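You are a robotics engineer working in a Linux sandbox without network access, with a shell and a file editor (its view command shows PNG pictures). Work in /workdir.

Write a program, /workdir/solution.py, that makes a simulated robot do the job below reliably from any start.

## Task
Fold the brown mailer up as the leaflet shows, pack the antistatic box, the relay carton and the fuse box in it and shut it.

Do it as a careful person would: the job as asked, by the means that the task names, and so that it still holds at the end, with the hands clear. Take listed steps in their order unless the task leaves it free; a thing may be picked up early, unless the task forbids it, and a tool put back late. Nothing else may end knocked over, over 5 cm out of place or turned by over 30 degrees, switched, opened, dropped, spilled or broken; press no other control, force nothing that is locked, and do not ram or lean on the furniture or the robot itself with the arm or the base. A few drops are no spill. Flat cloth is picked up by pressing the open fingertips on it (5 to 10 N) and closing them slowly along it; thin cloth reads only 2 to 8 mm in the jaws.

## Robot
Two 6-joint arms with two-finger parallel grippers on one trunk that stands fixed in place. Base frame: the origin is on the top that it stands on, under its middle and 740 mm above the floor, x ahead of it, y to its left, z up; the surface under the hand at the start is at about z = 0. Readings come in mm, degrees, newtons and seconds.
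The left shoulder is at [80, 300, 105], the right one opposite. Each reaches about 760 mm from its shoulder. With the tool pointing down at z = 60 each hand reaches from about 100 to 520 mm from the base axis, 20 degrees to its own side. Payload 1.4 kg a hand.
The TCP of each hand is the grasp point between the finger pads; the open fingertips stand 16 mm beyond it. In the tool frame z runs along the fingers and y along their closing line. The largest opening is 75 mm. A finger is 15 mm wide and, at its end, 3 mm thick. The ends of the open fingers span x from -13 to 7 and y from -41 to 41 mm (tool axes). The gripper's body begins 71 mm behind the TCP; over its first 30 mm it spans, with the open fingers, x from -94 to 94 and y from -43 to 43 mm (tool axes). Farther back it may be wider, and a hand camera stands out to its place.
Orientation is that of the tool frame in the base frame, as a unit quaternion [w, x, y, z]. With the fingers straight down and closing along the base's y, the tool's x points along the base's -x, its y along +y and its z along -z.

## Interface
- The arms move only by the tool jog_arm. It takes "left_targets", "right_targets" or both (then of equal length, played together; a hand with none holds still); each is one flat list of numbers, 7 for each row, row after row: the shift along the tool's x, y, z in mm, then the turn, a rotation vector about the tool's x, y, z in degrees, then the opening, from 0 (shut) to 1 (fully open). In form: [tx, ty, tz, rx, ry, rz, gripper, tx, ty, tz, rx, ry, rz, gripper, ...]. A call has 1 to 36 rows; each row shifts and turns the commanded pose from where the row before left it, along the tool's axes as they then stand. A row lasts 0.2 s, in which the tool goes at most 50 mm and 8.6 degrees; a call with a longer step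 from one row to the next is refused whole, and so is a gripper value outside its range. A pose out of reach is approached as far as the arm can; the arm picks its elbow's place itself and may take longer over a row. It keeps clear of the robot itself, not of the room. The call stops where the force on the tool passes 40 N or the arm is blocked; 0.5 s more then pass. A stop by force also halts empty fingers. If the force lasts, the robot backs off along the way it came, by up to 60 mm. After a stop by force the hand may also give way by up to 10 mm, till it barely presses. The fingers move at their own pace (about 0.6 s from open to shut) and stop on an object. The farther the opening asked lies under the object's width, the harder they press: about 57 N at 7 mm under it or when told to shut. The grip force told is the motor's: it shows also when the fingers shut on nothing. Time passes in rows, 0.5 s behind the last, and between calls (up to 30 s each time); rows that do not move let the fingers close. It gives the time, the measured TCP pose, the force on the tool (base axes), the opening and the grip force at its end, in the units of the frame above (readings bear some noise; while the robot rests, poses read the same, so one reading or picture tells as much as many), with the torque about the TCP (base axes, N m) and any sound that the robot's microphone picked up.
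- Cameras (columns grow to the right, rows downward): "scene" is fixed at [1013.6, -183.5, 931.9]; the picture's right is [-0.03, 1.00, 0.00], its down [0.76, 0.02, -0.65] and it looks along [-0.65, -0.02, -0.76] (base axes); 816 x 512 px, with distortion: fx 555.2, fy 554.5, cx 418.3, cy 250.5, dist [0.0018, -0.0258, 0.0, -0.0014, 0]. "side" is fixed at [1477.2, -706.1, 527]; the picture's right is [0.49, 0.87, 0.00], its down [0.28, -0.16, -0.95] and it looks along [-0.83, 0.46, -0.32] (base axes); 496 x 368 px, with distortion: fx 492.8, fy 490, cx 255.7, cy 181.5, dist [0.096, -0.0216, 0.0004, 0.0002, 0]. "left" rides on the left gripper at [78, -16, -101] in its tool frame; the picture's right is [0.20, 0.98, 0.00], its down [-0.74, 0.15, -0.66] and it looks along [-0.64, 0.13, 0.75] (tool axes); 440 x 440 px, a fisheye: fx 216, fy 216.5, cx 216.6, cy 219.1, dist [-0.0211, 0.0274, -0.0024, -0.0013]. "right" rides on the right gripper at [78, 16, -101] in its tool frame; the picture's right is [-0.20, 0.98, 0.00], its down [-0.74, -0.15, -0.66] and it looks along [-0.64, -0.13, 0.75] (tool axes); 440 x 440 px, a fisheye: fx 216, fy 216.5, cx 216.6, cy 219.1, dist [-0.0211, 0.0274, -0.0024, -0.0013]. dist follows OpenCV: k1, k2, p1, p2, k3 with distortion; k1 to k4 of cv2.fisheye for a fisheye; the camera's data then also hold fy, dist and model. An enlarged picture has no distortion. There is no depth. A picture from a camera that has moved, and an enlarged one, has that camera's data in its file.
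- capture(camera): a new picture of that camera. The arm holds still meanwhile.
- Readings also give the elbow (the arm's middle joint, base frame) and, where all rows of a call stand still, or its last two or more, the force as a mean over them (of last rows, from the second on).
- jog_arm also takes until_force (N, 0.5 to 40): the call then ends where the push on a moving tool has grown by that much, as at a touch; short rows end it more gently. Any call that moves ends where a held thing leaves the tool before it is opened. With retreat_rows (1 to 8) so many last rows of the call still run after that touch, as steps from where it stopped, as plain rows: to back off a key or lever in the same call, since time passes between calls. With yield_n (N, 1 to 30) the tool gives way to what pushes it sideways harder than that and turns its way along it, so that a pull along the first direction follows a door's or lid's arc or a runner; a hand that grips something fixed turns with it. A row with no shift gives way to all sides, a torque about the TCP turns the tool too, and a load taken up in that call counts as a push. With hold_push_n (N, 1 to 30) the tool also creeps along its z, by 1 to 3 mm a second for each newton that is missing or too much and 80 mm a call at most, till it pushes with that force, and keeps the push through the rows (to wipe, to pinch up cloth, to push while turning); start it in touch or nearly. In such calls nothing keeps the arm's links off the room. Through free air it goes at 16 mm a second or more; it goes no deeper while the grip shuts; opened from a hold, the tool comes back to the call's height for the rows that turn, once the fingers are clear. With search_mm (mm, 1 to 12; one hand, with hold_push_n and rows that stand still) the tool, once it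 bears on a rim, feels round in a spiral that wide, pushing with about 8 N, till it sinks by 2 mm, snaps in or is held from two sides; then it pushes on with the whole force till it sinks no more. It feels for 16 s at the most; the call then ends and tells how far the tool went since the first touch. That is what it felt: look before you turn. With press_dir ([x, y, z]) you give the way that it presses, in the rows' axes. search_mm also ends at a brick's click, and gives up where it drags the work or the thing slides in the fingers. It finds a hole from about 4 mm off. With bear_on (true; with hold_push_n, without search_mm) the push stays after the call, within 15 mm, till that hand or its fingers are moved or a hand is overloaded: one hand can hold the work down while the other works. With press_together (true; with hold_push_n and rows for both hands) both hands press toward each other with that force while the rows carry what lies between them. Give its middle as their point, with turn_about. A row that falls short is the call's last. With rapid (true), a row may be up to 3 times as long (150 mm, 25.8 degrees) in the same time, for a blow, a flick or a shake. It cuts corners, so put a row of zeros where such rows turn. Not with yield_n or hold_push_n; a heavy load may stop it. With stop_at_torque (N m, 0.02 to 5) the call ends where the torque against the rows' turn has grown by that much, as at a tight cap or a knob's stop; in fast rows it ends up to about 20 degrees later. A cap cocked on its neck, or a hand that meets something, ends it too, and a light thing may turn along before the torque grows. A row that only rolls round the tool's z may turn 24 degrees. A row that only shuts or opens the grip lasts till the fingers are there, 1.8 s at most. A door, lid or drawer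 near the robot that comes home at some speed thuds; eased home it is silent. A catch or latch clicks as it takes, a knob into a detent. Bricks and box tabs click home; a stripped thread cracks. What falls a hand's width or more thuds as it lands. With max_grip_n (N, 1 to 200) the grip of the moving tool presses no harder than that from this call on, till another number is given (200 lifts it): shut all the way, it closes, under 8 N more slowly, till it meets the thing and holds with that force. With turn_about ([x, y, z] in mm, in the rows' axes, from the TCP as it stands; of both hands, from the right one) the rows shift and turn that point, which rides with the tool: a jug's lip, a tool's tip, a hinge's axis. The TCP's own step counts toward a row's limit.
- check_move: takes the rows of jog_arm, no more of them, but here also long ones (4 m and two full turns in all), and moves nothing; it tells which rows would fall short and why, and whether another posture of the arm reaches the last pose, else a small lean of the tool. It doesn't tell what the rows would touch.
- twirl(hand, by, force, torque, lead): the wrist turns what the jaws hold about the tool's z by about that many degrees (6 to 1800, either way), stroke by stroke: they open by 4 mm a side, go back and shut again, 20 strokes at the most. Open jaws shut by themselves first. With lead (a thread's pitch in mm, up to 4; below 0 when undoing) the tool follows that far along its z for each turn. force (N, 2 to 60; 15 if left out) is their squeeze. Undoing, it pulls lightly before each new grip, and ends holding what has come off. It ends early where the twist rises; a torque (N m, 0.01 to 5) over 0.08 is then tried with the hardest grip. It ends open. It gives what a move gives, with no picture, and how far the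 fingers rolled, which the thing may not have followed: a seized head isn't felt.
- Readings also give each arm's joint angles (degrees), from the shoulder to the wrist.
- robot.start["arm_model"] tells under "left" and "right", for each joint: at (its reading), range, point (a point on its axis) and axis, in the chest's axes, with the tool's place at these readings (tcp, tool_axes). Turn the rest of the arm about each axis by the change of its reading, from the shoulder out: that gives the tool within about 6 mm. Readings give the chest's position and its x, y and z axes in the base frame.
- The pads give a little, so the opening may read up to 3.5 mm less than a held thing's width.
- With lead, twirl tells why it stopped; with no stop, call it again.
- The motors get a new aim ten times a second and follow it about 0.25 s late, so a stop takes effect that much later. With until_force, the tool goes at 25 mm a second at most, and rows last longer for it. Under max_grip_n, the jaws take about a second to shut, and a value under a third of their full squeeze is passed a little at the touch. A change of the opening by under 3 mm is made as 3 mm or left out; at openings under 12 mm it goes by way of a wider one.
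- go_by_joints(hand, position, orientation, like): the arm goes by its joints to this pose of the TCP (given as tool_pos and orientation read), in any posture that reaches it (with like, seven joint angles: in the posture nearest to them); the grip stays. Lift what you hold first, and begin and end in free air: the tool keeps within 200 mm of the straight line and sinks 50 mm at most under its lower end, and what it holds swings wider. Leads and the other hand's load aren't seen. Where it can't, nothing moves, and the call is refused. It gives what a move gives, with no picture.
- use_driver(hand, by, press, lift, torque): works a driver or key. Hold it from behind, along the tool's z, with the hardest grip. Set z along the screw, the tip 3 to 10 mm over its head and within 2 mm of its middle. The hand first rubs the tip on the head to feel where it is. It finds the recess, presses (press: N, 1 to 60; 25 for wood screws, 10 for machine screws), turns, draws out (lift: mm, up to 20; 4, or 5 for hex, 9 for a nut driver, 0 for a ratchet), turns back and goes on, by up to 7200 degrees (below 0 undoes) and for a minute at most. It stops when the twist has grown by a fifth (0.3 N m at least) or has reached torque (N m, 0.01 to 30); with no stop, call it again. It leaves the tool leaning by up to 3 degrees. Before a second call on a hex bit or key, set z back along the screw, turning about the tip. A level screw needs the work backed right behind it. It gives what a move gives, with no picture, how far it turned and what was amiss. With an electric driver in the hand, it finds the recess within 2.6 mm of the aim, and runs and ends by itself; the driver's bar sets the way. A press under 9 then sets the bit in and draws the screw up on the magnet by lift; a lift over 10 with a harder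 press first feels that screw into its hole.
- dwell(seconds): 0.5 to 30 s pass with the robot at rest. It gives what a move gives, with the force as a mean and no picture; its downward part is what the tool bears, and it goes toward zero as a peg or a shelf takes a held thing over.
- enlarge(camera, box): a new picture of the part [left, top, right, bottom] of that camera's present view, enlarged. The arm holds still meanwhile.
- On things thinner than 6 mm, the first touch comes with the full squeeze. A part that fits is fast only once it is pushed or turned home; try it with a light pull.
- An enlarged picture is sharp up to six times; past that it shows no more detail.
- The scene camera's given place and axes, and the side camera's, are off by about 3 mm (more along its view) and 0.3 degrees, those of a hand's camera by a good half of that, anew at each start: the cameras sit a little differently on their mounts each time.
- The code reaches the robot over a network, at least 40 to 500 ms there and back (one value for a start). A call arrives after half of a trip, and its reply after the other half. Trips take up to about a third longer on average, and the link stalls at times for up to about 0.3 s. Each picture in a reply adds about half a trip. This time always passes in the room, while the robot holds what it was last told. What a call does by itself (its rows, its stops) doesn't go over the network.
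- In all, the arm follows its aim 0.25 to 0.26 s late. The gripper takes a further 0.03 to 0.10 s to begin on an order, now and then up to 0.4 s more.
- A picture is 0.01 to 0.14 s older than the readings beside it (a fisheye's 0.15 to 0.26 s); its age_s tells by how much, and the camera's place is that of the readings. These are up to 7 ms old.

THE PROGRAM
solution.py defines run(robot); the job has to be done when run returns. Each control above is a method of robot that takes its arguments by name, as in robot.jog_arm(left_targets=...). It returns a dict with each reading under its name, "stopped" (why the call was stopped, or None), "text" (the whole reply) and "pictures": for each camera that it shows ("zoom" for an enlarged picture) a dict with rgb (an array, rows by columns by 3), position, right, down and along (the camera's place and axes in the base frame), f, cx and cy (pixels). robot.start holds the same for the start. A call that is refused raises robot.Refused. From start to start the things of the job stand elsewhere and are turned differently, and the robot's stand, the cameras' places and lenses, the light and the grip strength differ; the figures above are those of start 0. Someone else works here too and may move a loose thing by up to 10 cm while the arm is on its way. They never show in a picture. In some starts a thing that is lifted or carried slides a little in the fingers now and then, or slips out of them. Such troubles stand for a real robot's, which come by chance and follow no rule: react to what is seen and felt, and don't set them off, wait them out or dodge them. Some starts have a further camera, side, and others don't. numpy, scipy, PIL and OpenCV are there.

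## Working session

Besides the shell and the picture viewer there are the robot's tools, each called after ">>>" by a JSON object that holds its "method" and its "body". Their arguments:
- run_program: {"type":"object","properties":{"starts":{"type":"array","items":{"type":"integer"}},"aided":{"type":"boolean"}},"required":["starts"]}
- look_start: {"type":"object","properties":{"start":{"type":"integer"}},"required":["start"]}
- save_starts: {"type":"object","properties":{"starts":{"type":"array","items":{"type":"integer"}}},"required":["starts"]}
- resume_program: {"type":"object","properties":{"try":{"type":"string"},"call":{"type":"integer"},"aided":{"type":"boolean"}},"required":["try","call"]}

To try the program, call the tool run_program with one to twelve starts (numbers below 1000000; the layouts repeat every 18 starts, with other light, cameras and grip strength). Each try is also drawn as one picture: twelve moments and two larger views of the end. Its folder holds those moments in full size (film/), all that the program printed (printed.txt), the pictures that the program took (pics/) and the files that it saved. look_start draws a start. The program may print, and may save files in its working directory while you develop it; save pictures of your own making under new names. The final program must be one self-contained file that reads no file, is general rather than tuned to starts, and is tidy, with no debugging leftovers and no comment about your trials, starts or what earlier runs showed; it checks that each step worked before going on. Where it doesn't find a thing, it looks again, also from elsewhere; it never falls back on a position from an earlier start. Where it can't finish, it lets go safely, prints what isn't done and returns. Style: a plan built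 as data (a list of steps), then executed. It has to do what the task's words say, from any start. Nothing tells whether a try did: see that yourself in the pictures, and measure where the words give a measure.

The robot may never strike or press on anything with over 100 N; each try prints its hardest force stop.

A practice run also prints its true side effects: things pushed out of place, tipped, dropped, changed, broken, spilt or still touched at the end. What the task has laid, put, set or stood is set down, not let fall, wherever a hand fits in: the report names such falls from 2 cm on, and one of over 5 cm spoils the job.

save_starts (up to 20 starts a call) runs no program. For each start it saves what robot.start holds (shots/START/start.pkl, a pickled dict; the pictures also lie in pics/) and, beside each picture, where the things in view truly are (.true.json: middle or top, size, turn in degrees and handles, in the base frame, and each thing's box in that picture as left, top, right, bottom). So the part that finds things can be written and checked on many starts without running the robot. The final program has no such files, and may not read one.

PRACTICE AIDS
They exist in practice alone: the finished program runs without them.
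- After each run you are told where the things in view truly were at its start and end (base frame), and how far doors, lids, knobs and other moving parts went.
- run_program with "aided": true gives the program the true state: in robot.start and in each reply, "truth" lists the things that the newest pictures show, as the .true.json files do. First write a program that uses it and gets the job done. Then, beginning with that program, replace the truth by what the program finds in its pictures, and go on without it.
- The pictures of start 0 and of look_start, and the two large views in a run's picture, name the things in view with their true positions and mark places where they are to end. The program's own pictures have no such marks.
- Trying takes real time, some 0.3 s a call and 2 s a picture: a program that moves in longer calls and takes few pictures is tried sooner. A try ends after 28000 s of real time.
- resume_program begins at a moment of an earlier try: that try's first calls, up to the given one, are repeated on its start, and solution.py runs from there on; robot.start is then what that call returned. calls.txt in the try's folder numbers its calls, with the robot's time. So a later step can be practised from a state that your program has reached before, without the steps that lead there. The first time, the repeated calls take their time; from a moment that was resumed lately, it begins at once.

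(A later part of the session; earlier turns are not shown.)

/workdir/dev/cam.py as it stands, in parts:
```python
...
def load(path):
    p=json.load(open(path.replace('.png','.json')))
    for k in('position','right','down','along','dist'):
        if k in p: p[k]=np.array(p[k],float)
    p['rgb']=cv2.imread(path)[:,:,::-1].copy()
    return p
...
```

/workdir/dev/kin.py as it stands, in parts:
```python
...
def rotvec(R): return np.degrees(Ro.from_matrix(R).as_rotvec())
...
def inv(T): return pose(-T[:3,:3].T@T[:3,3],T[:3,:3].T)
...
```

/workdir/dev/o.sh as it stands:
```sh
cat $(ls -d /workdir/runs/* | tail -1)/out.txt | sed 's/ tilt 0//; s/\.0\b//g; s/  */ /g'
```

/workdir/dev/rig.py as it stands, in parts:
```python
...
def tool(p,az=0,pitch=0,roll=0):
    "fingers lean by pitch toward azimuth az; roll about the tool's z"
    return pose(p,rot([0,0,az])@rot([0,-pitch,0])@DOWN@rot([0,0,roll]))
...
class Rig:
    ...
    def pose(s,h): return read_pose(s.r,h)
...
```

```bash
cd /workdir; dev/o.sh
```

```text
== left inner
 down: A d=7.6 z=-3.3 B d=-68.6 z=0.2 op=74.8 grip=0.1 Fn=-1.4 Fz=14.3 box=[294, -70, 2] 100
 shut: A d=2.8 z=-3.5 B d=-63 z=-1.1 op=64.3 grip=3.4 Fn=1.5 Fz=12.9 box=[294, -72, 2] 100
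 tilt 10: A d=-17 z=6 B d=-56.4 z=-0.8 op=38.4 grip=0 Fn=-0.5 Fz=12 box=[296, -76, 2] 100
 tilt 20: A d=-32.7 z=5.5 B d=-49.6 z=-0.1 op=16.3 grip=0 Fn=-2 Fz=8.2 box=[298, -82, 2] 99
 tilt 30: A d=-45.4 z=1 B d=-46.7 z=0.3 op=0 grip=33.7 Fn=2.2 Fz=4.4 box=[300, -86, 2] 99
 tilt 40: A d=-48.6 z=1.2 B d=-49.8 z=0.3 op=0 grip=34.4 Fn=2.6 Fz=4.6 box=[299, -83, 2] 99
 open: A d=-2.6 z=51.6 B d=-57 z=0.1 op=73.4 grip=0.1 Fn=3.9 Fz=11.3 LIW=1 box=[295, -77, 2] 100
 off: A d=-3.8 z=57.1 B d=-79.8 z=57.1 op=74.5 grip=0.1 Fn=-0.4 Fz=-1.7 LIW=1 box=[294, -75, 2] 100
== front
 down: A d=7.8 z=-3.9 B d=-68.1 z=0.4 op=74.5 grip=0 Fn=-0.1 Fz=14.1 LIW=1 box=[294, -75, 2] 100
 shut: A d=1.2 z=-3.2 B d=-61.8 z=-0.4 op=61.5 grip=8.2 Fn=2.6 Fz=13.5 LIW=1 box=[294, -75, 2] 100
 tilt 10: A d=-0.1 z=11 B d=-62.2 z=0.5 op=61.5 grip=8.1 Fn=5.8 Fz=14.1 FW=12 LIW=1 box=[294, -75, 2] 100
 tilt 20: A d=-3.5 z=22.1 B d=-62.8 z=0.8 op=61.5 grip=7.8 Fn=4.7 Fz=13.2 FW=22 LIW=1 box=[294, -75, 2] 100
 tilt 30: A d=-9.2 z=31.6 B d=-63.9 z=0.4 op=61.5 grip=7.5 Fn=4.9 Fz=13.4 FW=32 LIW=1 box=[294, -75, 2] 100
 tilt 40: A d=-16.2 z=40.4 B d=-65 z=0.5 op=61.5 grip=7.7 Fn=2.7 Fz=12.7 FW=42 LIW=1 box=[294, -75, 2] 100
 open: A d=-10.5 z=46.2 B d=-68.6 z=-1.7 op=73.8 grip=0.1 Fn=2.2 Fz=12 FW=15 LIW=1 box=[294, -75, 2] 100
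 off: A d=-4 z=60.2 B d=-80 z=60 op=74.5 grip=0 Fn=-0.6 Fz=0.5 FW=15 LIW=1 box=[293, -75, 2] 100
== back ear
 down: A d=9.8 z=-3 B d=-66.1 z=0.3 op=74.5 grip=0.1 Fn=-1.7 Fz=13.1 LIW=1 FW=15 box=[293, -75, 2] 100
 shut: A d=5.1 z=-2.9 B d=-62.7 z=-0.6 op=66.3 grip=3.3 Fn=2.1 Fz=12.6 LIW=1 FW=15 box=[293, -77, 2] 100
 tilt 10: A d=-11 z=8.2 B d=-57.9 z=-0.3 op=46.2 grip=0.1 Fn=2.1 Fz=11.4 FW=15 box=[293, -80, 2] 100
 tilt 20: A d=-23.7 z=11.6 B d=-54 z=1 op=30.6 grip=0 Fn=1.2 Fz=5.3 FW=15 box=[294, -82, 2] 101
 tilt 30: A d=-36.8 z=8.9 B d=-50.7 z=1.4 op=14.3 grip=0 Fn=2.4 Fz=5.9 FW=15 box=[294, -85, 2] 101
 tilt 40: A d=-52 z=3.2 B d=-53.2 z=2.3 op=0 grip=14.5 Fn=3.8 Fz=2.3 FW=15 box=[295, -81, 2] 101
 open: A d=-3.2 z=52.6 B d=-58.4 z=0.9 op=74.1 grip=0 Fn=3.6 Fz=10.8 FW=15 box=[294, -78, 2] 101
 off: A d=-2.8 z=58.9 B d=-79.1 z=58.5 op=74.8 grip=0.1 Fn=-0.8 Fz=0.5 FW=15 box=[293, -76, 2] 100
```

```bash
cd /workdir; ls; ls runs dev; cat solution.py
```

```text
dev
out
pics
runs
shots
solution.py
start0
dev:
__pycache__
cal1.py
cal2.py
cam.py
flat.py
geo0.py
kin.py
montage.py
o.sh
rig.py
z.sh

runs:
002_start0
003_start0
004_start0
005_start0
006_start0
007_start0
008_start0
009_start0
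010_start0
011_start0
012_start0
013_start0
import sys; sys.path.insert(0,'/workdir/dev')
from rig import *
def run(robot):
    out=open('out.txt','w'); sys.stdout=out
    g=True_(robot,OFF0); g.M=pose([293.7,-70.2,0],rot([0,0,99.9])); g.zoom('scene',[250,-70,0],300)
    Z=np.array([0,0,1.])
    def pry(name,h,e,n,xdir,lean,G,N=14,top=40):
        print('==',name); e=np.array([*e,0.]); n=np.array([*n,0.]); t=np.cross(Z,n); t*=np.sign(t@np.array([*xdir,0]))
        R=axes(-Z*np.cos(np.radians(lean))-t*np.sin(np.radians(lean)),t); sg=np.sign(R[:,1]@n); ax=np.cross(n,Z); x=7 if lean>0 else 1.5
        def P(th,dB,zB,op): return g.at(e+n*dB+Z*zB,rot(ax*th)@R,np.array([x,-sg*(op/2+1.5),16])),np.array([x,-sg*(op/2+1.5),16])
        def tell(tag):
            T=inv(g.M)@g.true(h); op=g.r[h+'_opening']; a=T[:3,3]+T[:3,:3]@[x,sg*op/2,16]-e; b=T[:3,3]+T[:3,:3]@[x,-sg*(op/2+1.5),16]-e; F=g.M[:3,:3].T@g.force(h)
            print(f"  {tag}: A d={a@n:.1f} z={a[2]:.1f} B d={b@n:.1f} z={b[2]:.1f} op={op} grip={g.r[h+'_finger_force']} Fn={F@n:.1f} Fz={F[2]:.1f} {angles(g.r)}")
        g.sync(h); g.tfree(**{h:[(P(-2,-68,45,75)[0],1),P(-2,-68,12,75)[0]]})
        T,tb=P(-3,-68,3,75); g.tgo(**{h:[T,g.push(h,T,[0,0,-N],np.array([x,0,16]))]},v=40,still=2); tell('down')
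        T,tb=P(-3,-68,3,66); g.tgo(**{h:[(g.push(h,T,[0,0,-N],np.array([x,0,16])),0)]},v=40,still=8,max_grip_n=G); tell('shut')
        for th in range(10,top+1,10):
            T,tb=P(th,-68,3,66); g.tgo(**{h:g.push(h,T,[0,0,-N],tb)},v=60,w=30); tell(f'tilt {th}')
        g.go(**{h:(None,1)},still=3); tell('open'); g.tgo(**{h:[P(top,-68,10,66)[0],P(top,-75,50,66)[0],P(0,-75,60,66)[0]]}); tell('off'); g.fromtruth(g.r)
    pry('left inner','right',(-248,0),(-1,0),(0,1),0,6)
    pry('front','right',(-70,-134),(0,-1),(-1,0),0,8)
    g.zoom('side',g.M[:3,3],200)
    pry('back ear','right',(-166,98),(-1,0),(0,1),0,5)
    g.zoom('side',g.M[:3,3],200)
    g.save(); out.close()
```

```bash
cd /workdir; cat dev/kin.py dev/rig.py dev/cam.py dev/flat.py
```

```text
import numpy as np
from scipy.spatial.transform import Rotation as Ro
def rot(v): return Ro.from_rotvec(np.radians(v)).as_matrix()
def rotvec(R): return np.degrees(Ro.from_matrix(R).as_rotvec())
def pose(p=(0,0,0),R=None):
    T=np.eye(4); T[:3,3]=p
    if R is not None: T[:3,:3]=R
    return T
def inv(T): return pose(-T[:3,:3].T@T[:3,3],T[:3,:3].T)
def read_pose(r,h):
    w,x,y,z=r[h+'_orientation']; return pose(r[h+'_tool_pos'],Ro.from_quat([x,y,z,w]).as_matrix())
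def axrot(a,t):
    K=np.array([[0,-a[2],a[1]],[a[2],0,-a[0]],[-a[1],a[0],0]]); return np.eye(3)+np.sin(t)*K+(1-np.cos(t))*K@K
J=[0,1,3,4,5,6]
class Chain:
    def __init__(s,m,chest=(0,0,105)):
        s.at=np.array(m['at'])[J]; s.rng=np.array(m['range'])[J]
        s.pt=np.array(m['point'])[J]+chest; s.ax=np.array(m['axis'])[J]; s.ax/=np.linalg.norm(s.ax,axis=1)[:,None]
        u,_,v=np.linalg.svd(np.array(m['tool_axes']).T)
        s.T0=pose(np.array(m['tcp'])+chest,u@v)
    def fk(s,q,full=False):
        R=np.eye(3); t=np.zeros(3); P=[];A=[]
        for i in range(6):
            P.append(R@s.pt[i]+t); A.append(R@s.ax[i])
            Q=axrot(s.ax[i],np.radians(q[i]-s.at[i])); t=t+R@(s.pt[i]-Q@s.pt[i]); R=R@Q
        T=pose(t,R)@s.T0
        return (T,np.array(P),np.array(A)) if full else T
    def ik(s,T,q=None,n=40):
        q=np.array(s.at if q is None else q,float)
        for _ in range(n):
            F,P,A=s.fk(q,True); e=np.r_[T[:3,3]-F[:3,3],200*np.radians(rotvec(T[:3,:3]@F[:3,:3].T))]
            if np.abs(e).max()<0.02: break
            Jm=np.vstack([np.cross(A,F[:3,3]-P).T,200*A.T])
            d=np.degrees(np.linalg.solve(Jm.T@Jm+25*np.eye(6),Jm.T@e)); d*=min(1,25/np.abs(d).max()); q=q+d
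        return q,np.abs(e).max()
    def margin(s,q): return np.minimum(q-s.rng[:,0],s.rng[:,1]-q)
import numpy as np, json, pickle
from kin import *
from scipy.spatial.transform import Rotation as Ro
H=('left','right')
DOWN=np.diag([-1.,1,-1])
BASE={'left':np.array([60,300.]),'right':np.array([60,-300.])}
def tool(p,az=0,pitch=0,roll=0):
    "fingers lean by pitch toward azimuth az; roll about the tool's z"
    return pose(p,rot([0,0,az])@rot([0,-pitch,0])@DOWN@rot([0,0,roll]))
def radial(h,p): 
    d=np.asarray(p)[:2]-BASE[h]; return np.degrees(np.arctan2(d[1],d[0]))
def blend(A,B,s): return pose(A[:3,3]+s*(B[:3,3]-A[:3,3]),A[:3,:3]@rot(s*rotvec(A[:3,:3].T@B[:3,:3])))
class Rig:
    def __init__(s,robot):
        s.robot=robot; s.r=robot.start
        if 't' not in s.r: s.r=robot.dwell(seconds=0.5)
        m=pickle.load(open('/workdir/shots/0/start.pkl','rb'))['arm_model']
        s.chain={h:Chain(m[h]) for h in H}
        s.aim={h:s.pose(h) for h in H}; s.grip={h:(1 if s.r[h+'_opening']>70 else 0 if s.r[h+'_opening']<5 else s.r[h+'_opening']/75) for h in H}
        s.log=[]
    def pose(s,h): return read_pose(s.r,h)
    def q(s,h): return np.array(s.r[h+'_joint angles'])[J]
    def force(s,h): return np.array(s.r.get(h+'_mean force',s.r[h+'_wrist_force']))
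    def sync(s,*hs):
        for h in hs or H: s.aim[h]=s.pose(h)
    def go(s,left=None,right=None,v=150,w=40,still=0,**kw):
        ways={h:(x if isinstance(x,list) else [x]) for h,x in(('left',left),('right',right)) if x is not None}
        n=max(len(x) for x in ways.values()); rows={h:[] for h in ways}; cur={h:s.aim[h] for h in ways}
        for i in range(n):
            tg={}
            for h,x in ways.items():
                e=x[min(i,len(x)-1)]
                if isinstance(e,tuple): tg[h]=cur[h] if e[0] is None else e[0]; s.grip[h]=e[1]
                else: tg[h]=e
            k=max(1,*[int(np.ceil(max(np.linalg.norm(tg[h][:3,3]-cur[h][:3,3])/(v*.2),np.linalg.norm(rotvec(cur[h][:3,:3].T@tg[h][:3,:3]))/(w*.2))-1e-6)) for h in ways])
            for h in ways:
                prev=cur[h]
                for j in range(1,k+1):
                    T=blend(cur[h],tg[h],j/k); D=inv(prev)@T; prev=T
                    rows[h].append([*D[:3,3],*rotvec(D[:3,:3]),s.grip[h]])
                cur[h]=tg[h]
        for h in ways: rows[h]+=[[0,0,0,0,0,0,s.grip[h]]]*still
        N=len(next(iter(rows.values())))
        for a in range(0,N,36):
            s.r=s.robot.jog_arm(**{h+'_targets':[float(x) for r in rows[h][a:a+36] for x in r] for h in ways},**kw)
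            extra=[l for l in s.r['text'].split('\n') if not l.startswith(('t:','left_','right_','chest','truth','stops so far')) and 'joints allow' not in l]
            if extra: print('  NOTE',' / '.join(extra)[:300])
            if s.r['stopped']:
                print('  STOP',s.r['stopped']); s.sync(*ways); return s.r['stopped']
        for h in ways: s.aim[h]=cur[h]
    def free(s,left=None,right=None,tol=1.5,**kw):
        st=s.go(left,right,**kw); hs=[h for h,x in(('left',left),('right',right)) if x is not None]
        if st: return st
        tg={h:s.aim[h] for h in hs}
        for _ in range(2):
            bad={h:tg[h] for h in hs if np.linalg.norm(s.pose(h)[:3,3]-tg[h][:3,3])>tol}
            if not bad: break
            s.sync(*bad); s.go(**bad)
    def show(s,tag,*hs):
        for h in hs or H:
            T=s.pose(h); print(f"{tag} t={s.r['t']} {h} p={np.round(T[:3,3],1)} err={np.round(T[:3,3]-s.aim[h][:3,3],1)} rerr={np.round(rotvec(T[:3,:3]@s.aim[h][:3,:3].T),1)} F={np.round(s.force(h),1)} open={s.r[h+'_opening']}", s.r.get('sound',''))
    def snap(s,cam,tag=''):
        r=s.robot.capture(camera=cam); p=r['pictures'][cam]; s.keep(r,p,cam,tag); return r
    def zoom(s,cam,P,rad,tag=''):
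        from cam import project
        c=s.cams[cam]; u=project(c,P); d=np.linalg.norm(np.asarray(P)-c['position']); k=rad/d*c['f']; hh,ww=c['rgb'].shape[:2]
        box=[max(0,u[0]-k*ww/hh),max(0,u[1]-k),min(ww,u[0]+k*ww/hh),min(hh,u[1]+k)]
        r=s.robot.enlarge(camera=cam,box=[int(b) for b in box]); s.keep(r,r['pictures']['zoom'],cam,tag); return r
    def keep(s,r,p,cam,tag):
        s.log.append(dict(cam=cam,tag=tag,pic=p,read={k:v for k,v in s.r.items() if k not in('pictures',)},truth=r.get('truth')))
    def save(s): pickle.dump(s.log,open('log.pkl','wb'))
def angles(r):
    t=r.get('truth') or []
    if isinstance(t,dict): t=t['things']
    short=lambda n:''.join(w[0] for w in n.split()[2:]).upper()
    return ' '.join(f"{short(x['name'])}={x['now']:.0f}" for x in t if 'now' in x and abs(x['now'])>0.5)+' '+' '.join(f"box={x['centre']} {x['yaw']} tilt {x['tilt']}" for x in t if x['name']=='brown mailer')
np.set_printoptions(suppress=True,precision=1,linewidth=200)
TIP=np.array([1.5,0,16.]); KP=np.array([80,80,80,10,10,10.])
class True_(Rig):
    "works in the true frame, given joint offsets"
    def __init__(s,robot,off):
        s.off={h:np.array(off[h]) for h in H}; super().__init__(robot); s.cams=pickle.load(open('/workdir/shots/%d/start.pkl'%off['start'],'rb'))['pictures']
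    def toread(s,h,T):
        q,e=s.chain[h].ik(T,s.q(h)+s.off[h]); m=s.chain[h].margin(q-s.off[h])
        if e>1 or m.min()<0: print('  !!unreachable',h,T[:3,3],round(e,1),q)
        return s.chain[h].fk(q-s.off[h])
    def true(s,h): q=s.q(h); return s.chain[h].fk(q+s.off[h])@inv(s.chain[h].fk(q))@s.pose(h)
    def conv(s,h,x):
        if x is None: return None
        return [((None if e[0] is None else s.toread(h,e[0])),e[1]) if isinstance(e,tuple) else s.toread(h,e) for e in (x if isinstance(x,list) else [x])]
    def tgo(s,left=None,right=None,**kw): return s.go(s.conv('left',left),s.conv('right',right),**kw)
    def tfree(s,left=None,right=None,**kw): return s.free(s.conv('left',left),s.conv('right',right),**kw)
    def push(s,h,T,F,tip=TIP):
        "true-frame command that makes the tip at T press with force F (world)"
        c=s.chain[h]; q,_=c.ik(T,s.q(h)); W,P,A=c.fk(q,True); x=W[:3,3]+W[:3,:3]@tip
        return c.fk(q+np.degrees(np.cross(A,x-P)@np.array(F,float)/1000/KP))
    def at(s,p,R,tip=TIP):
        "tool pose with the tip at p, axes R, both in the mailer's frame"
        return s.M@pose(np.asarray(p,float)-R@tip,R)
    def tell(s,tag,*hs,look=False,rad=200):
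        o=f"{tag} t={s.r['t']}"
        for h in hs:
            T=inv(s.M)@s.true(h); o+=f" | {h[0]} tip={T[:3,3]+T[:3,:3]@TIP} lag={s.M[:3,:3].T@(s.aim[h][:3,3]-s.pose(h)[:3,3])} F={s.M[:3,:3].T@s.force(h)} o={s.r[h+'_opening']}"
        if look: r=s.zoom('scene' if look is True else look,s.M[:3,3]+[0,0,40],rad,tag); o+=' | '+angles(r)
        else: o+=' | '+angles(s.r)
        for k in s.r:
            if 'sound' in k or 'hear' in k: o+=f' {k}:{s.r[k]}'
        print(o)
    def fromtruth(s,r):
        t=r['truth']; t=t['things'] if isinstance(t,dict) else t
        for x in t:
            if x['name']=='brown mailer': s.M=pose([*x['centre'][:2],0],rot([0,0,x['yaw']]))
def axes(z,x):
    z=np.array(z,float); z/=np.linalg.norm(z); x=np.array(x,float); x=x-(x@z)*z; x/=np.linalg.norm(x); return np.c_[x,np.cross(z,x),z]
OFF0={'start':0,'left':[-0.09,0.47,0.25,-0.51,-1.14,-3.9],'right':[1.12,-0.18,0.73,-1.59,2.7,2.93]}
import numpy as np, cv2, json
def load(path):
    p=json.load(open(path.replace('.png','.json')))
    for k in('position','right','down','along','dist'):
        if k in p: p[k]=np.array(p[k],float)
    p['rgb']=cv2.imread(path)[:,:,::-1].copy()
    return p
def project(p,P):
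    P=np.asarray(P,float); d=P-p['position']
    x=d@p['right']; y=d@p['down']; z=d@p['along']
    fy=p.get('fy',p['f']); m=p.get('model')
    if m=='fisheye':
        r=np.hypot(x,y)+1e-12; t=np.arctan2(r,z); k=p['dist']
        td=t*(1+k[0]*t**2+k[1]*t**4+k[2]*t**6+k[3]*t**8); u=x/r*td; v=y/r*td
    else:
        u=x/z; v=y/z
        if m=='radial':
            k=p['dist']; r2=u*u+v*v; g=1+k[0]*r2+k[1]*r2**2+k[4]*r2**3
            u,v=u*g+2*k[2]*u*v+k[3]*(r2+2*u*u), v*g+k[2]*(r2+2*v*v)+2*k[3]*u*v
    return np.stack([p['f']*u+p['cx'],fy*v+p['cy']],-1)
def rect(p,o,ex,ey,xr,yr,s):
    xs=np.arange(xr[0],xr[1],1/s); ys=np.arange(yr[1],yr[0],-1/s)
    X,Y=np.meshgrid(xs,ys); P=np.asarray(o)+X[...,None]*np.asarray(ex)+Y[...,None]*np.asarray(ey)
    uv=project(p,P).astype(np.float32)
    return cv2.remap(p['rgb'],uv[...,0],uv[...,1],cv2.INTER_CUBIC)
def grid(im,xr,yr,s,step=50,col=(0,255,255)):
    im=im.copy(); o=im.copy()
    for x in range(int(np.ceil(xr[0]/step))*step,int(xr[1]),step):
        u=int(round((x-xr[0])*s)); cv2.line(o,(u,0),(u,im.shape[0]),col,1); cv2.putText(im,str(x),(u+2,10),0,0.35,col,1); cv2.putText(o,str(x),(u+2,10),0,0.35,col,1)
    for y in range(int(np.ceil(yr[0]/step))*step,int(yr[1]),step):
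        v=int(round((yr[1]-y)*s)); cv2.line(o,(0,v),(im.shape[1],v),col,1); cv2.putText(im,str(y),(0,v-2),0,0.35,col,1); cv2.putText(o,str(y),(0,v-2),0,0.35,col,1)
    return cv2.addWeighted(im,0.7,o,0.3,0)
import numpy as np, cv2
from cam import project
from kin import *
from scipy.ndimage import map_coordinates, gaussian_filter1d
def arc(c,r,a0,a1,n): t=np.radians(np.linspace(a0,a1,n)); return list(np.c_[c[0]+r*np.cos(t),c[1]+r*np.sin(t)])
HALF=np.array([*arc((0,-134),11,90,0,4),(105,-134),(105,-132.5),(142,-130),(166,-117),(166,-73),(163,-69.5),(176.3,-68),(176.3,-63.6),(248,-60),(248,-46.5),(250,-45),(250,-25),(248,-23),(248,23),(250,25),(250,45),(248,46.5),(248,60),(176.3,63.6),(176.3,68),(163,69.5),(166,73),(166,117),(142,130),(105,132.5),(105,134.6),(100,136),(112,140),(124,148),(140,165),(155.4,190),(155.4,236),(97,257),(97,263.3),(92.8,263.3),*arc((70.8,303.5),22,0,90,5)])
OUT=np.vstack([HALF,HALF[::-1]*[-1,1]])
def samples(poly,step,closed=True,minlen=8):
    P=[];N=[]
    for a,b in zip(poly,np.roll(poly,-1,0) if closed else poly[1:]):
        L=np.linalg.norm(b-a)
        if L<minlen: continue
        t=(b-a)/L; n=max(1,int((L-3)/step))
        for s in (np.arange(n)+.5)/n: P.append(a+(1.5+s*(L-3))*t); N.append([t[1],-t[0]])
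    return np.array(P),np.array(N)
def feat(rgb):
    x=np.log(cv2.GaussianBlur(rgb.astype(np.float32),(0,0),0.7)+6)
    return x
def camT(p): return pose(p['position'],np.c_[p['right'],p['down'],p['along']])
def withT(p,T): return dict(p,position=T[:3,3],right=T[:3,0],down=T[:3,1],along=T[:3,2])
def match(p,F,M,reach,step=6):
    "silhouette points of the flat blank at pose M, matched in picture p; returns model pts, image pts, normals, weights"
    P,N=samples(OUT,step); C=(inv(M)@np.r_[p['position'],1])[:3]
    z=np.where(((C[:2]-P)*N).sum(1)>0,0,3.)
    X=np.c_[P,z]; W=X@M[:3,:3].T+M[:3,3]; Tn=np.c_[-N[:,1],N[:,0],0*z]@M[:3,:3].T; Nn=np.c_[N,0*z]@M[:3,:3].T
    u=project(p,W); t=project(p,W+Tn)-u; t/=np.linalg.norm(t,axis=1)[:,None]; n=np.c_[t[:,1],-t[:,0]]; n*=np.sign(((project(p,W+Nn)-u)*n).sum(1))[:,None]
    s=np.arange(-reach-4,reach+4.01,0.5); Q=u[:,None]+s[None,:,None]*n[:,None]
    prof=0
    for k in(-2,0,2): prof=prof+np.stack([map_coordinates(F[...,c],[Q[...,1]+k*t[:,1:],Q[...,0]+k*t[:,:1]],order=1,mode='nearest') for c in range(3)],-1)/3
    red=prof[...,0]-prof[...,1]; lum=prof.mean(-1)
    g=-gaussian_filter1d(red,2,axis=1,order=1)*2*3+0.5*np.clip(gaussian_filter1d(lum,2,axis=1,order=1)*2,-0.05,0.2)
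    inner=np.roll(red,6,1); inl=np.roll(lum,8,1); outl=np.roll(lum,-6,1)
    g=g*(inner>np.percentile(red,75)-0.06)*(outl>np.median(lum)-0.5)
    g=g[:,8:-8]; ss=s[8:-8]; i=g.argmax(1); best=g.max(1)
    ii=np.clip(i,1,len(ss)-2); r=np.arange(len(i)); a,b,c=g[r,ii-1],g[r,ii],g[r,ii+1]
    off=ss[ii]+0.25*np.clip((a-c)/(a-2*b+c-1e-9),-2,2)
    hh,ww=F.shape[:2]; ok=(best>0.025)&(i==ii)&(u[:,0]>5)&(u[:,0]<ww-5)&(u[:,1]>5)&(u[:,1]<hh-5)&((W-p['position'])@p['along']>20)
    return X[ok],(u+off[:,None]*n)[ok],n[ok]
def fitcam(p,M,reaches=(24,16,10,5,3,3),sig=(15,4)):
    from scipy.optimize import least_squares
    F=feat(p['rgb']); T0=camT(p); x=np.zeros(6)
    mk=lambda x:withT(p,T0@pose(x[:3],rot(x[3:])))
    for R in reaches:
        X,U,n=match(mk(x),F,M,R); W=X@M[:3,:3].T+M[:3,3]
        f=lambda x:np.r_[((project(mk(x),W)-U)*n).sum(1),x[:3]/sig[0],x[3:]/sig[1]]
        o=least_squares(f,x,loss='cauchy',f_scale=max(0.5,R/8)); x=o.x
    return mk(x),f(x)[:-6],(X,U,n)
```

View /workdir/start0/pics/000_scene.png

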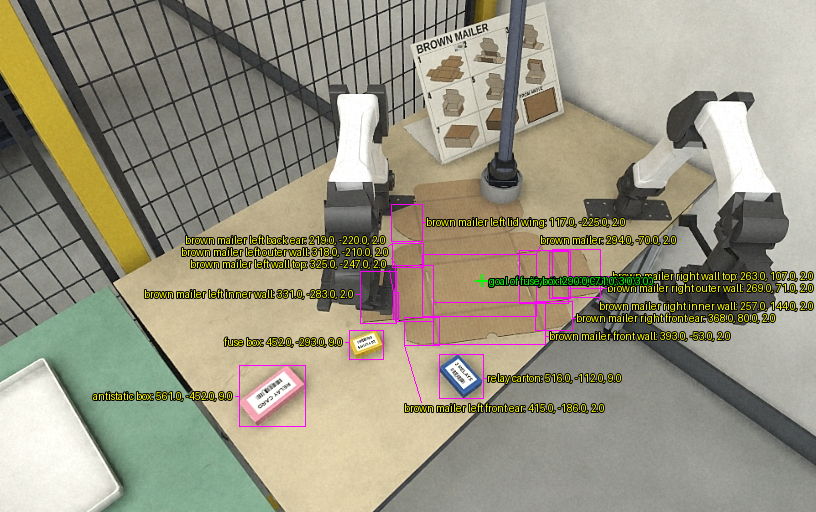

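```bash
cd /workdir
python - <<'E'
import pickle,numpy as np
s=pickle.load(open('shots/0/start.pkl','rb'))
print(s['arm_model']['left'])
E
cat > solution.py <<'E'
import sys,time; sys.path.insert(0,'/workdir/dev')
from rig import *
def run(robot):
    out=open('out.txt','w'); sys.stdout=out
    print('start',time.time()); g=Rig(robot)
    def rows(h,T):
        D=inv(g.pose(h))@T; return [float(x) for x in (*D[:3,3],*rotvec(D[:3,:3]),1)]
    for d in (140,100,80,60):
        r=robot.check_move(left_targets=rows('left',tool([300,d,100],-30)),right_targets=rows('right',tool([300,-d,100],30)))
        print(d,time.time(),{k:v for k,v in r.items() if k!='pictures'})
    for p in ([100,100,80],[100,50,80],[100,0,80]):
        r=robot.check_move(left_targets=rows('left',tool(p,-80))); print(p,r['text'])
    robot.dwell(seconds=25)
    print('end',time.time()); out.close()
E
```

```text
{'at': [0.43, 25.51, 0.0, 76.26, 79.24, 89.6, 0.44], 'range': [[-148.0, 173.0], [-88.0, 118.0], [0.0, 0.0], [2.0, 175.0], [-88.0, 88.0], [2.0, 178.0], [-118.0, 118.0]], 'point': [[60.0, 300.0, -40.9], [80.0, 299.8, 0.0], [80.0, 299.8, 0.0], [193.7, 299.0, 238.3], [445.8, 297.1, 247.1], [484.0, 296.8, 172.4], [443.9, 296.9, 137.8]], 'axis': [[0.0, 0.0, -1.0], [0.0076, 1.0, 0.0], [0.0, 0.0, 0.0], [0.0076, 1.0, 0.0], [0.0076, 1.0, 0.0], [0.9998, -0.0076, -0.0175], [0.0176, 0.0069, 0.9998]], 'slides': [False, False, False, False, False, False, False], 'tcp': [397.6, 295.9, 7.6], 'tool_axes': [[-0.9998, -0.0002, 0.0176], [-0.0003, 1.0, -0.0069], [-0.0176, -0.0069, -0.9998]]}
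```

>>> {"method": "run_program", "body": {"starts": [0,1,2]}}

```text
start 0: the program ran to its end; ended at 26 s after 8 calls; force stops 0; side effects: none; picture: runs/014_start0/film.png
truly, at the start (base frame, mm): brown mailer middle [294.0, -70.0, 2.0], turned 100.0 degrees; antistatic box middle [561.0, -452.0, 9.0], turned -44.0 degrees; brown mailer inside top [290.0, -71.0, 3.0], turned 100.0 degrees; relay carton middle [516.0, -112.0, 9.0], turned 39.0 degrees; fuse box middle [452.0, -293.0, 9.0], turned -65.0 degrees; brown mailer left inner wall middle [331.0, -283.0, 2.0], turned to 0.0 degrees (shut 90.0, open 0.0); brown mailer left wall top middle [325.0, -247.0, 2.0], turned to 0.0 degrees (shut 90.0, open 0.0); brown mailer left front ear middle [415.0, -186.0, 2.0], turned to -0.0 degrees (shut 90.0, open 0.0); brown mailer left outer wall middle [318.0, -210.0, 2.0], turned to 0.0 degrees (shut 90.0, open 0.0); brown mailer left back ear middle [219.0, -220.0, 2.0], turned to 0.0 degrees (shut 90.0, open 0.0); brown mailer right inner wall middle [257.0, 144.0, 2.0], turned to 0.0 degrees (shut 90.0, open 0.0); brown mailer right front ear middle [368.0, 80.0, 2.0], turned to -0.0 degrees (shut 90.0, open 0.0); brown mailer right wall top middle [263.0, 107.0, 2.0], turned to 0.0 degrees (shut 90.0, open 0.0); brown mailer front wall middle [393.0, -53.0, 2.0], turned to 0.0 degrees (shut 90.0, open 0.0); brown mailer right outer wall middle [269.0, 71.0, 2.0], turned to 0.0 degrees (shut 90.0, open 0.0); brown mailer left lid wing middle [117.0, -225.0, 2.0], turned to 0.0 degrees (shut 90.0, open 0.0)
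truly, at the end (base frame, mm): brown mailer middle [294.0, -70.0, 2.0], turned 100.0 degrees; antistatic box middle [561.0, -452.0, 9.0], turned -44.0 degrees; brown mailer inside top [290.0, -71.0, 3.0], turned 100.0 degrees; relay carton middle [516.0, -112.0, 9.0], turned 39.0 degrees; fuse box middle [452.0, -293.0, 9.0], turned -65.0 degrees; brown mailer left inner wall middle [331.0, -283.0, 2.0], turned to 0.0 degrees (shut 90.0, open 0.0); brown mailer left wall top middle [325.0, -247.0, 2.0], turned to 0.0 degrees (shut 90.0, open 0.0); brown mailer left front ear middle [415.0, -186.0, 2.0], turned to -0.0 degrees (shut 90.0, open 0.0); brown mailer left outer wall middle [318.0, -210.0, 2.0], turned to 0.0 degrees (shut 90.0, open 0.0); brown mailer left back ear middle [219.0, -220.0, 2.0], turned to 0.0 degrees (shut 90.0, open 0.0); brown mailer right inner wall middle [257.0, 144.0, 2.0], turned to 0.0 degrees (shut 90.0, open 0.0); brown mailer right front ear middle [368.0, 80.0, 2.0], turned to -0.0 degrees (shut 90.0, open 0.0); brown mailer right wall top middle [263.0, 107.0, 2.0], turned to 0.0 degrees (shut 90.0, open 0.0); brown mailer front wall middle [393.0, -53.0, 2.0], turned to 0.0 degrees (shut 90.0, open 0.0); brown mailer right outer wall middle [269.0, 71.0, 2.0], turned to 0.0 degrees (shut 90.0, open 0.0); brown mailer left lid wing middle [117.0, -225.0, 2.0], turned to 0.0 degrees (shut 90.0, open 0.0)
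truly, parts that move: brown mailer left inner wall turns from 90 (shut) to 0 (open) degrees: 0 at the start, 0 to 0 on the way, 0 at the end; brown mailer left wall top turns from 90 (shut) to 0 (open) degrees: 0 at the start, 0 to 0 on the way, 0 at the end; brown mailer left front ear turns from 90 (shut) to 0 (open) degrees: -0 at the start, -0 to -0 on the way, -0 at the end; brown mailer left outer wall turns from 90 (shut) to 0 (open) degrees: 0 at the start, 0 to 0 on the way, 0 at the end; brown mailer left back ear turns from 90 (shut) to 0 (open) degrees: 0 at the start, 0 to 0 on the way, 0 at the end; brown mailer right inner wall turns from 90 (shut) to 0 (open) degrees: 0 at the start, 0 to 0 on the way, 0 at the end; brown mailer right front ear turns from 90 (shut) to 0 (open) degrees: -0 at the start, -0 to -0 on the way, -0 at the end; brown mailer right wall top turns from 90 (shut) to 0 (open) degrees: 0 at the start, 0 to 0 on the way, 0 at the end

start 1: the program ran to its end; ended at 27 s after 8 calls; force stops 0; side effects: none; picture: runs/014_start1/film.png
truly, at the start (base frame, mm): brown mailer middle [274.0, 231.0, 2.0], turned 112.0 degrees; antistatic box middle [121.0, -80.0, 9.0], turned -18.0 degrees; brown mailer inside top [270.0, 230.0, 3.0], turned 112.0 degrees; relay carton middle [329.0, -202.0, 9.0], turned 40.0 degrees; fuse box middle [414.0, -94.0, 9.0], turned 42.0 degrees; brown mailer front wall middle [367.0, 269.0, 2.0], turned to 0.0 degrees (shut 90.0, open 0.0); brown mailer right front ear middle [315.0, 393.0, 2.0], turned to -0.0 degrees (shut 90.0, open 0.0); brown mailer left front ear middle [416.0, 143.0, 2.0], turned to -0.0 degrees (shut 90.0, open 0.0); brown mailer right outer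 wall middle [221.0, 363.0, 2.0], turned to 0.0 degrees (shut 90.0, open 0.0); brown mailer left outer wall middle [327.0, 99.0, 2.0], turned to 0.0 degrees (shut 90.0, open 0.0); brown mailer right wall top middle [207.0, 398.0, 2.0], turned to 0.0 degrees (shut 90.0, open 0.0); brown mailer left wall top middle [341.0, 64.0, 2.0], turned to 0.0 degrees (shut 90.0, open 0.0); brown mailer back wall middle [180.0, 194.0, 2.0], turned to -0.0 degrees (shut 90.0, open 0.0); brown mailer right inner wall middle [193.0, 432.0, 2.0], turned to 0.0 degrees (shut 90.0, open 0.0); brown mailer right back ear middle [131.0, 319.0, 2.0], turned to 0.0 degrees (shut 90.0, open 0.0); brown mailer left inner wall middle [355.0, 30.0, 2.0], turned to 0.0 degrees (shut 90.0, open 0.0)
truly, at the end (base frame, mm): brown mailer middle [274.0, 231.0, 2.0], turned 112.0 degrees; antistatic box middle [121.0, -80.0, 9.0], turned -18.0 degrees; brown mailer inside top [270.0, 230.0, 3.0], turned 112.0 degrees; relay carton middle [329.0, -202.0, 9.0], turned 40.0 degrees; fuse box middle [414.0, -94.0, 9.0], turned 42.0 degrees; brown mailer front wall middle [367.0, 269.0, 2.0], turned to 0.0 degrees (shut 90.0, open 0.0); brown mailer right front ear middle [315.0, 393.0, 2.0], turned to -0.0 degrees (shut 90.0, open 0.0); brown mailer left front ear middle [416.0, 143.0, 2.0], turned to -0.0 degrees (shut 90.0, open 0.0); brown mailer right outer wall middle [221.0, 363.0, 2.0], turned to 0.0 degrees (shut 90.0, open 0.0); brown mailer left outer wall middle [327.0, 99.0, 2.0], turned to 0.0 degrees (shut 90.0, open 0.0); brown mailer right wall top middle [207.0, 398.0, 2.0], turned to 0.0 degrees (shut 90.0, open 0.0); brown mailer left wall top middle [341.0, 64.0, 2.0], turned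 to 0.0 degrees (shut 90.0, open 0.0); brown mailer back wall middle [180.0, 194.0, 2.0], turned to -0.0 degrees (shut 90.0, open 0.0); brown mailer right inner wall middle [193.0, 432.0, 2.0], turned to 0.0 degrees (shut 90.0, open 0.0); brown mailer right back ear middle [131.0, 319.0, 2.0], turned to 0.0 degrees (shut 90.0, open 0.0); brown mailer left inner wall middle [355.0, 30.0, 2.0], turned to 0.0 degrees (shut 90.0, open 0.0)
truly, parts that move: brown mailer front wall turns from 90 (shut) to 0 (open) degrees: 0 at the start, 0 to 0 on the way, 0 at the end; brown mailer right front ear turns from 90 (shut) to 0 (open) degrees: -0 at the start, -0 to -0 on the way, -0 at the end; brown mailer left front ear turns from 90 (shut) to 0 (open) degrees: -0 at the start, -0 to -0 on the way, -0 at the end; brown mailer right outer wall turns from 90 (shut) to 0 (open) degrees: 0 at the start, 0 to 0 on the way, 0 at the end; brown mailer left outer wall turns from 90 (shut) to 0 (open) degrees: 0 at the start, 0 to 0 on the way, 0 at the end; brown mailer right wall top turns from 90 (shut) to 0 (open) degrees: 0 at the start, 0 to 0 on the way, 0 at the end; brown mailer left wall top turns from 90 (shut) to 0 (open) degrees: 0 at the start, 0 to 0 on the way, 0 at the end; brown mailer back wall turns from 90 (shut) to 0 (open) degrees: -0 at the start, -0 to -0 on the way, -0 at the end

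start 2: the program ran to its end; ended at 27 s after 8 calls; force stops 0; side effects: none; picture: runs/014_start2/film.png
truly, at the start (base frame, mm): brown mailer middle [307.0, 226.0, 2.0], turned 90.0 degrees; antistatic box middle [378.0, -204.0, 9.0], turned 66.0 degrees; brown mailer inside top [303.0, 226.0, 3.0], turned 90.0 degrees; relay carton middle [251.0, -230.0, 9.0], turned -166.0 degrees; fuse box middle [319.0, -94.0, 9.0], turned -144.0 degrees; brown mailer right front ear middle [406.0, 361.0, 2.0], turned to -0.0 degrees (shut 90.0, open 0.0); brown mailer front wall middle [408.0, 227.0, 2.0], turned to 0.0 degrees (shut 90.0, open 0.0); brown mailer right outer wall middle [307.0, 369.0, 2.0], turned to 0.0 degrees (shut 90.0, open 0.0); brown mailer right wall top middle [307.0, 406.0, 2.0], turned to 0.0 degrees (shut 90.0, open 0.0); brown mailer right inner wall middle [306.0, 443.0, 2.0], turned to 0.0 degrees (shut 90.0, open 0.0); brown mailer right back ear middle [208.0, 361.0, 2.0], turned to 0.0 degrees (shut 90.0, open 0.0); brown mailer back wall middle [207.0, 226.0, 2.0], turned to -0.0 degrees (shut 90.0, open 0.0); brown mailer left front ear middle [407.0, 92.0, 2.0], turned to -0.0 degrees (shut 90.0, open 0.0); brown mailer left outer wall middle [308.0, 84.0, 2.0], turned to 0.0 degrees (shut 90.0, open 0.0); brown mailer left wall top middle [308.0, 46.0, 2.0], turned to 0.0 degrees (shut 90.0, open 0.0); brown mailer left back ear middle [209.0, 91.0, 2.0], turned to 0.0 degrees (shut 90.0, open 0.0)
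truly, at the end (base frame, mm): brown mailer middle [307.0, 226.0, 2.0], turned 90.0 degrees; antistatic box middle [378.0, -204.0, 9.0], turned 66.0 degrees; brown mailer inside top [303.0, 226.0, 3.0], turned 90.0 degrees; relay carton middle [251.0, -230.0, 9.0], turned -166.0 degrees; fuse box middle [319.0, -94.0, 9.0], turned -144.0 degrees; brown mailer right front ear middle [406.0, 361.0, 2.0], turned to -0.0 degrees (shut 90.0, open 0.0); brown mailer front wall middle [408.0, 227.0, 2.0], turned to 0.0 degrees (shut 90.0, open 0.0); brown mailer right outer wall middle [307.0, 369.0, 2.0], turned to 0.0 degrees (shut 90.0, open 0.0); brown mailer right wall top middle [307.0, 406.0, 2.0], turned to 0.0 degrees (shut 90.0, open 0.0); brown mailer right inner wall middle [306.0, 443.0, 2.0], turned to 0.0 degrees (shut 90.0, open 0.0); brown mailer right back ear middle [208.0, 361.0, 2.0], turned to 0.0 degrees (shut 90.0, open 0.0); brown mailer back wall middle [207.0, 226.0, 2.0], turned to -0.0 degrees (shut 90.0, open 0.0); brown mailer left front ear middle [407.0, 92.0, 2.0], turned to -0.0 degrees (shut 90.0, open 0.0); brown mailer left outer wall middle [308.0, 84.0, 2.0], turned to 0.0 degrees (shut 90.0, open 0.0); brown mailer left wall top middle [308.0, 46.0, 2.0], turned to 0.0 degrees (shut 90.0, open 0.0); brown mailer left back ear middle [209.0, 91.0, 2.0], turned to 0.0 degrees (shut 90.0, open 0.0)
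truly, parts that move: brown mailer right front ear turns from 90 (shut) to 0 (open) degrees: -0 at the start, -0 to -0 on the way, -0 at the end; brown mailer front wall turns from 90 (shut) to 0 (open) degrees: 0 at the start, 0 to 0 on the way, 0 at the end; brown mailer right outer wall turns from 90 (shut) to 0 (open) degrees: 0 at the start, 0 to 0 on the way, 0 at the end; brown mailer right wall top turns from 90 (shut) to 0 (open) degrees: 0 at the start, 0 to 0 on the way, 0 at the end; brown mailer right inner wall turns from 90 (shut) to 0 (open) degrees: 0 at the start, 0 to 0 on the way, 0 at the end; brown mailer right back ear turns from 90 (shut) to 0 (open) degrees: 0 at the start, 0 to 0 on the way, 0 at the end; brown mailer back wall turns from 90 (shut) to 0 (open) degrees: -0 at the start, -0 to -0 on the way, -0 at the end; brown mailer left front ear turns from 90 (shut) to 0 (open) degrees: -0 at the start, -0 to -0 on the way, -0 at the end
```

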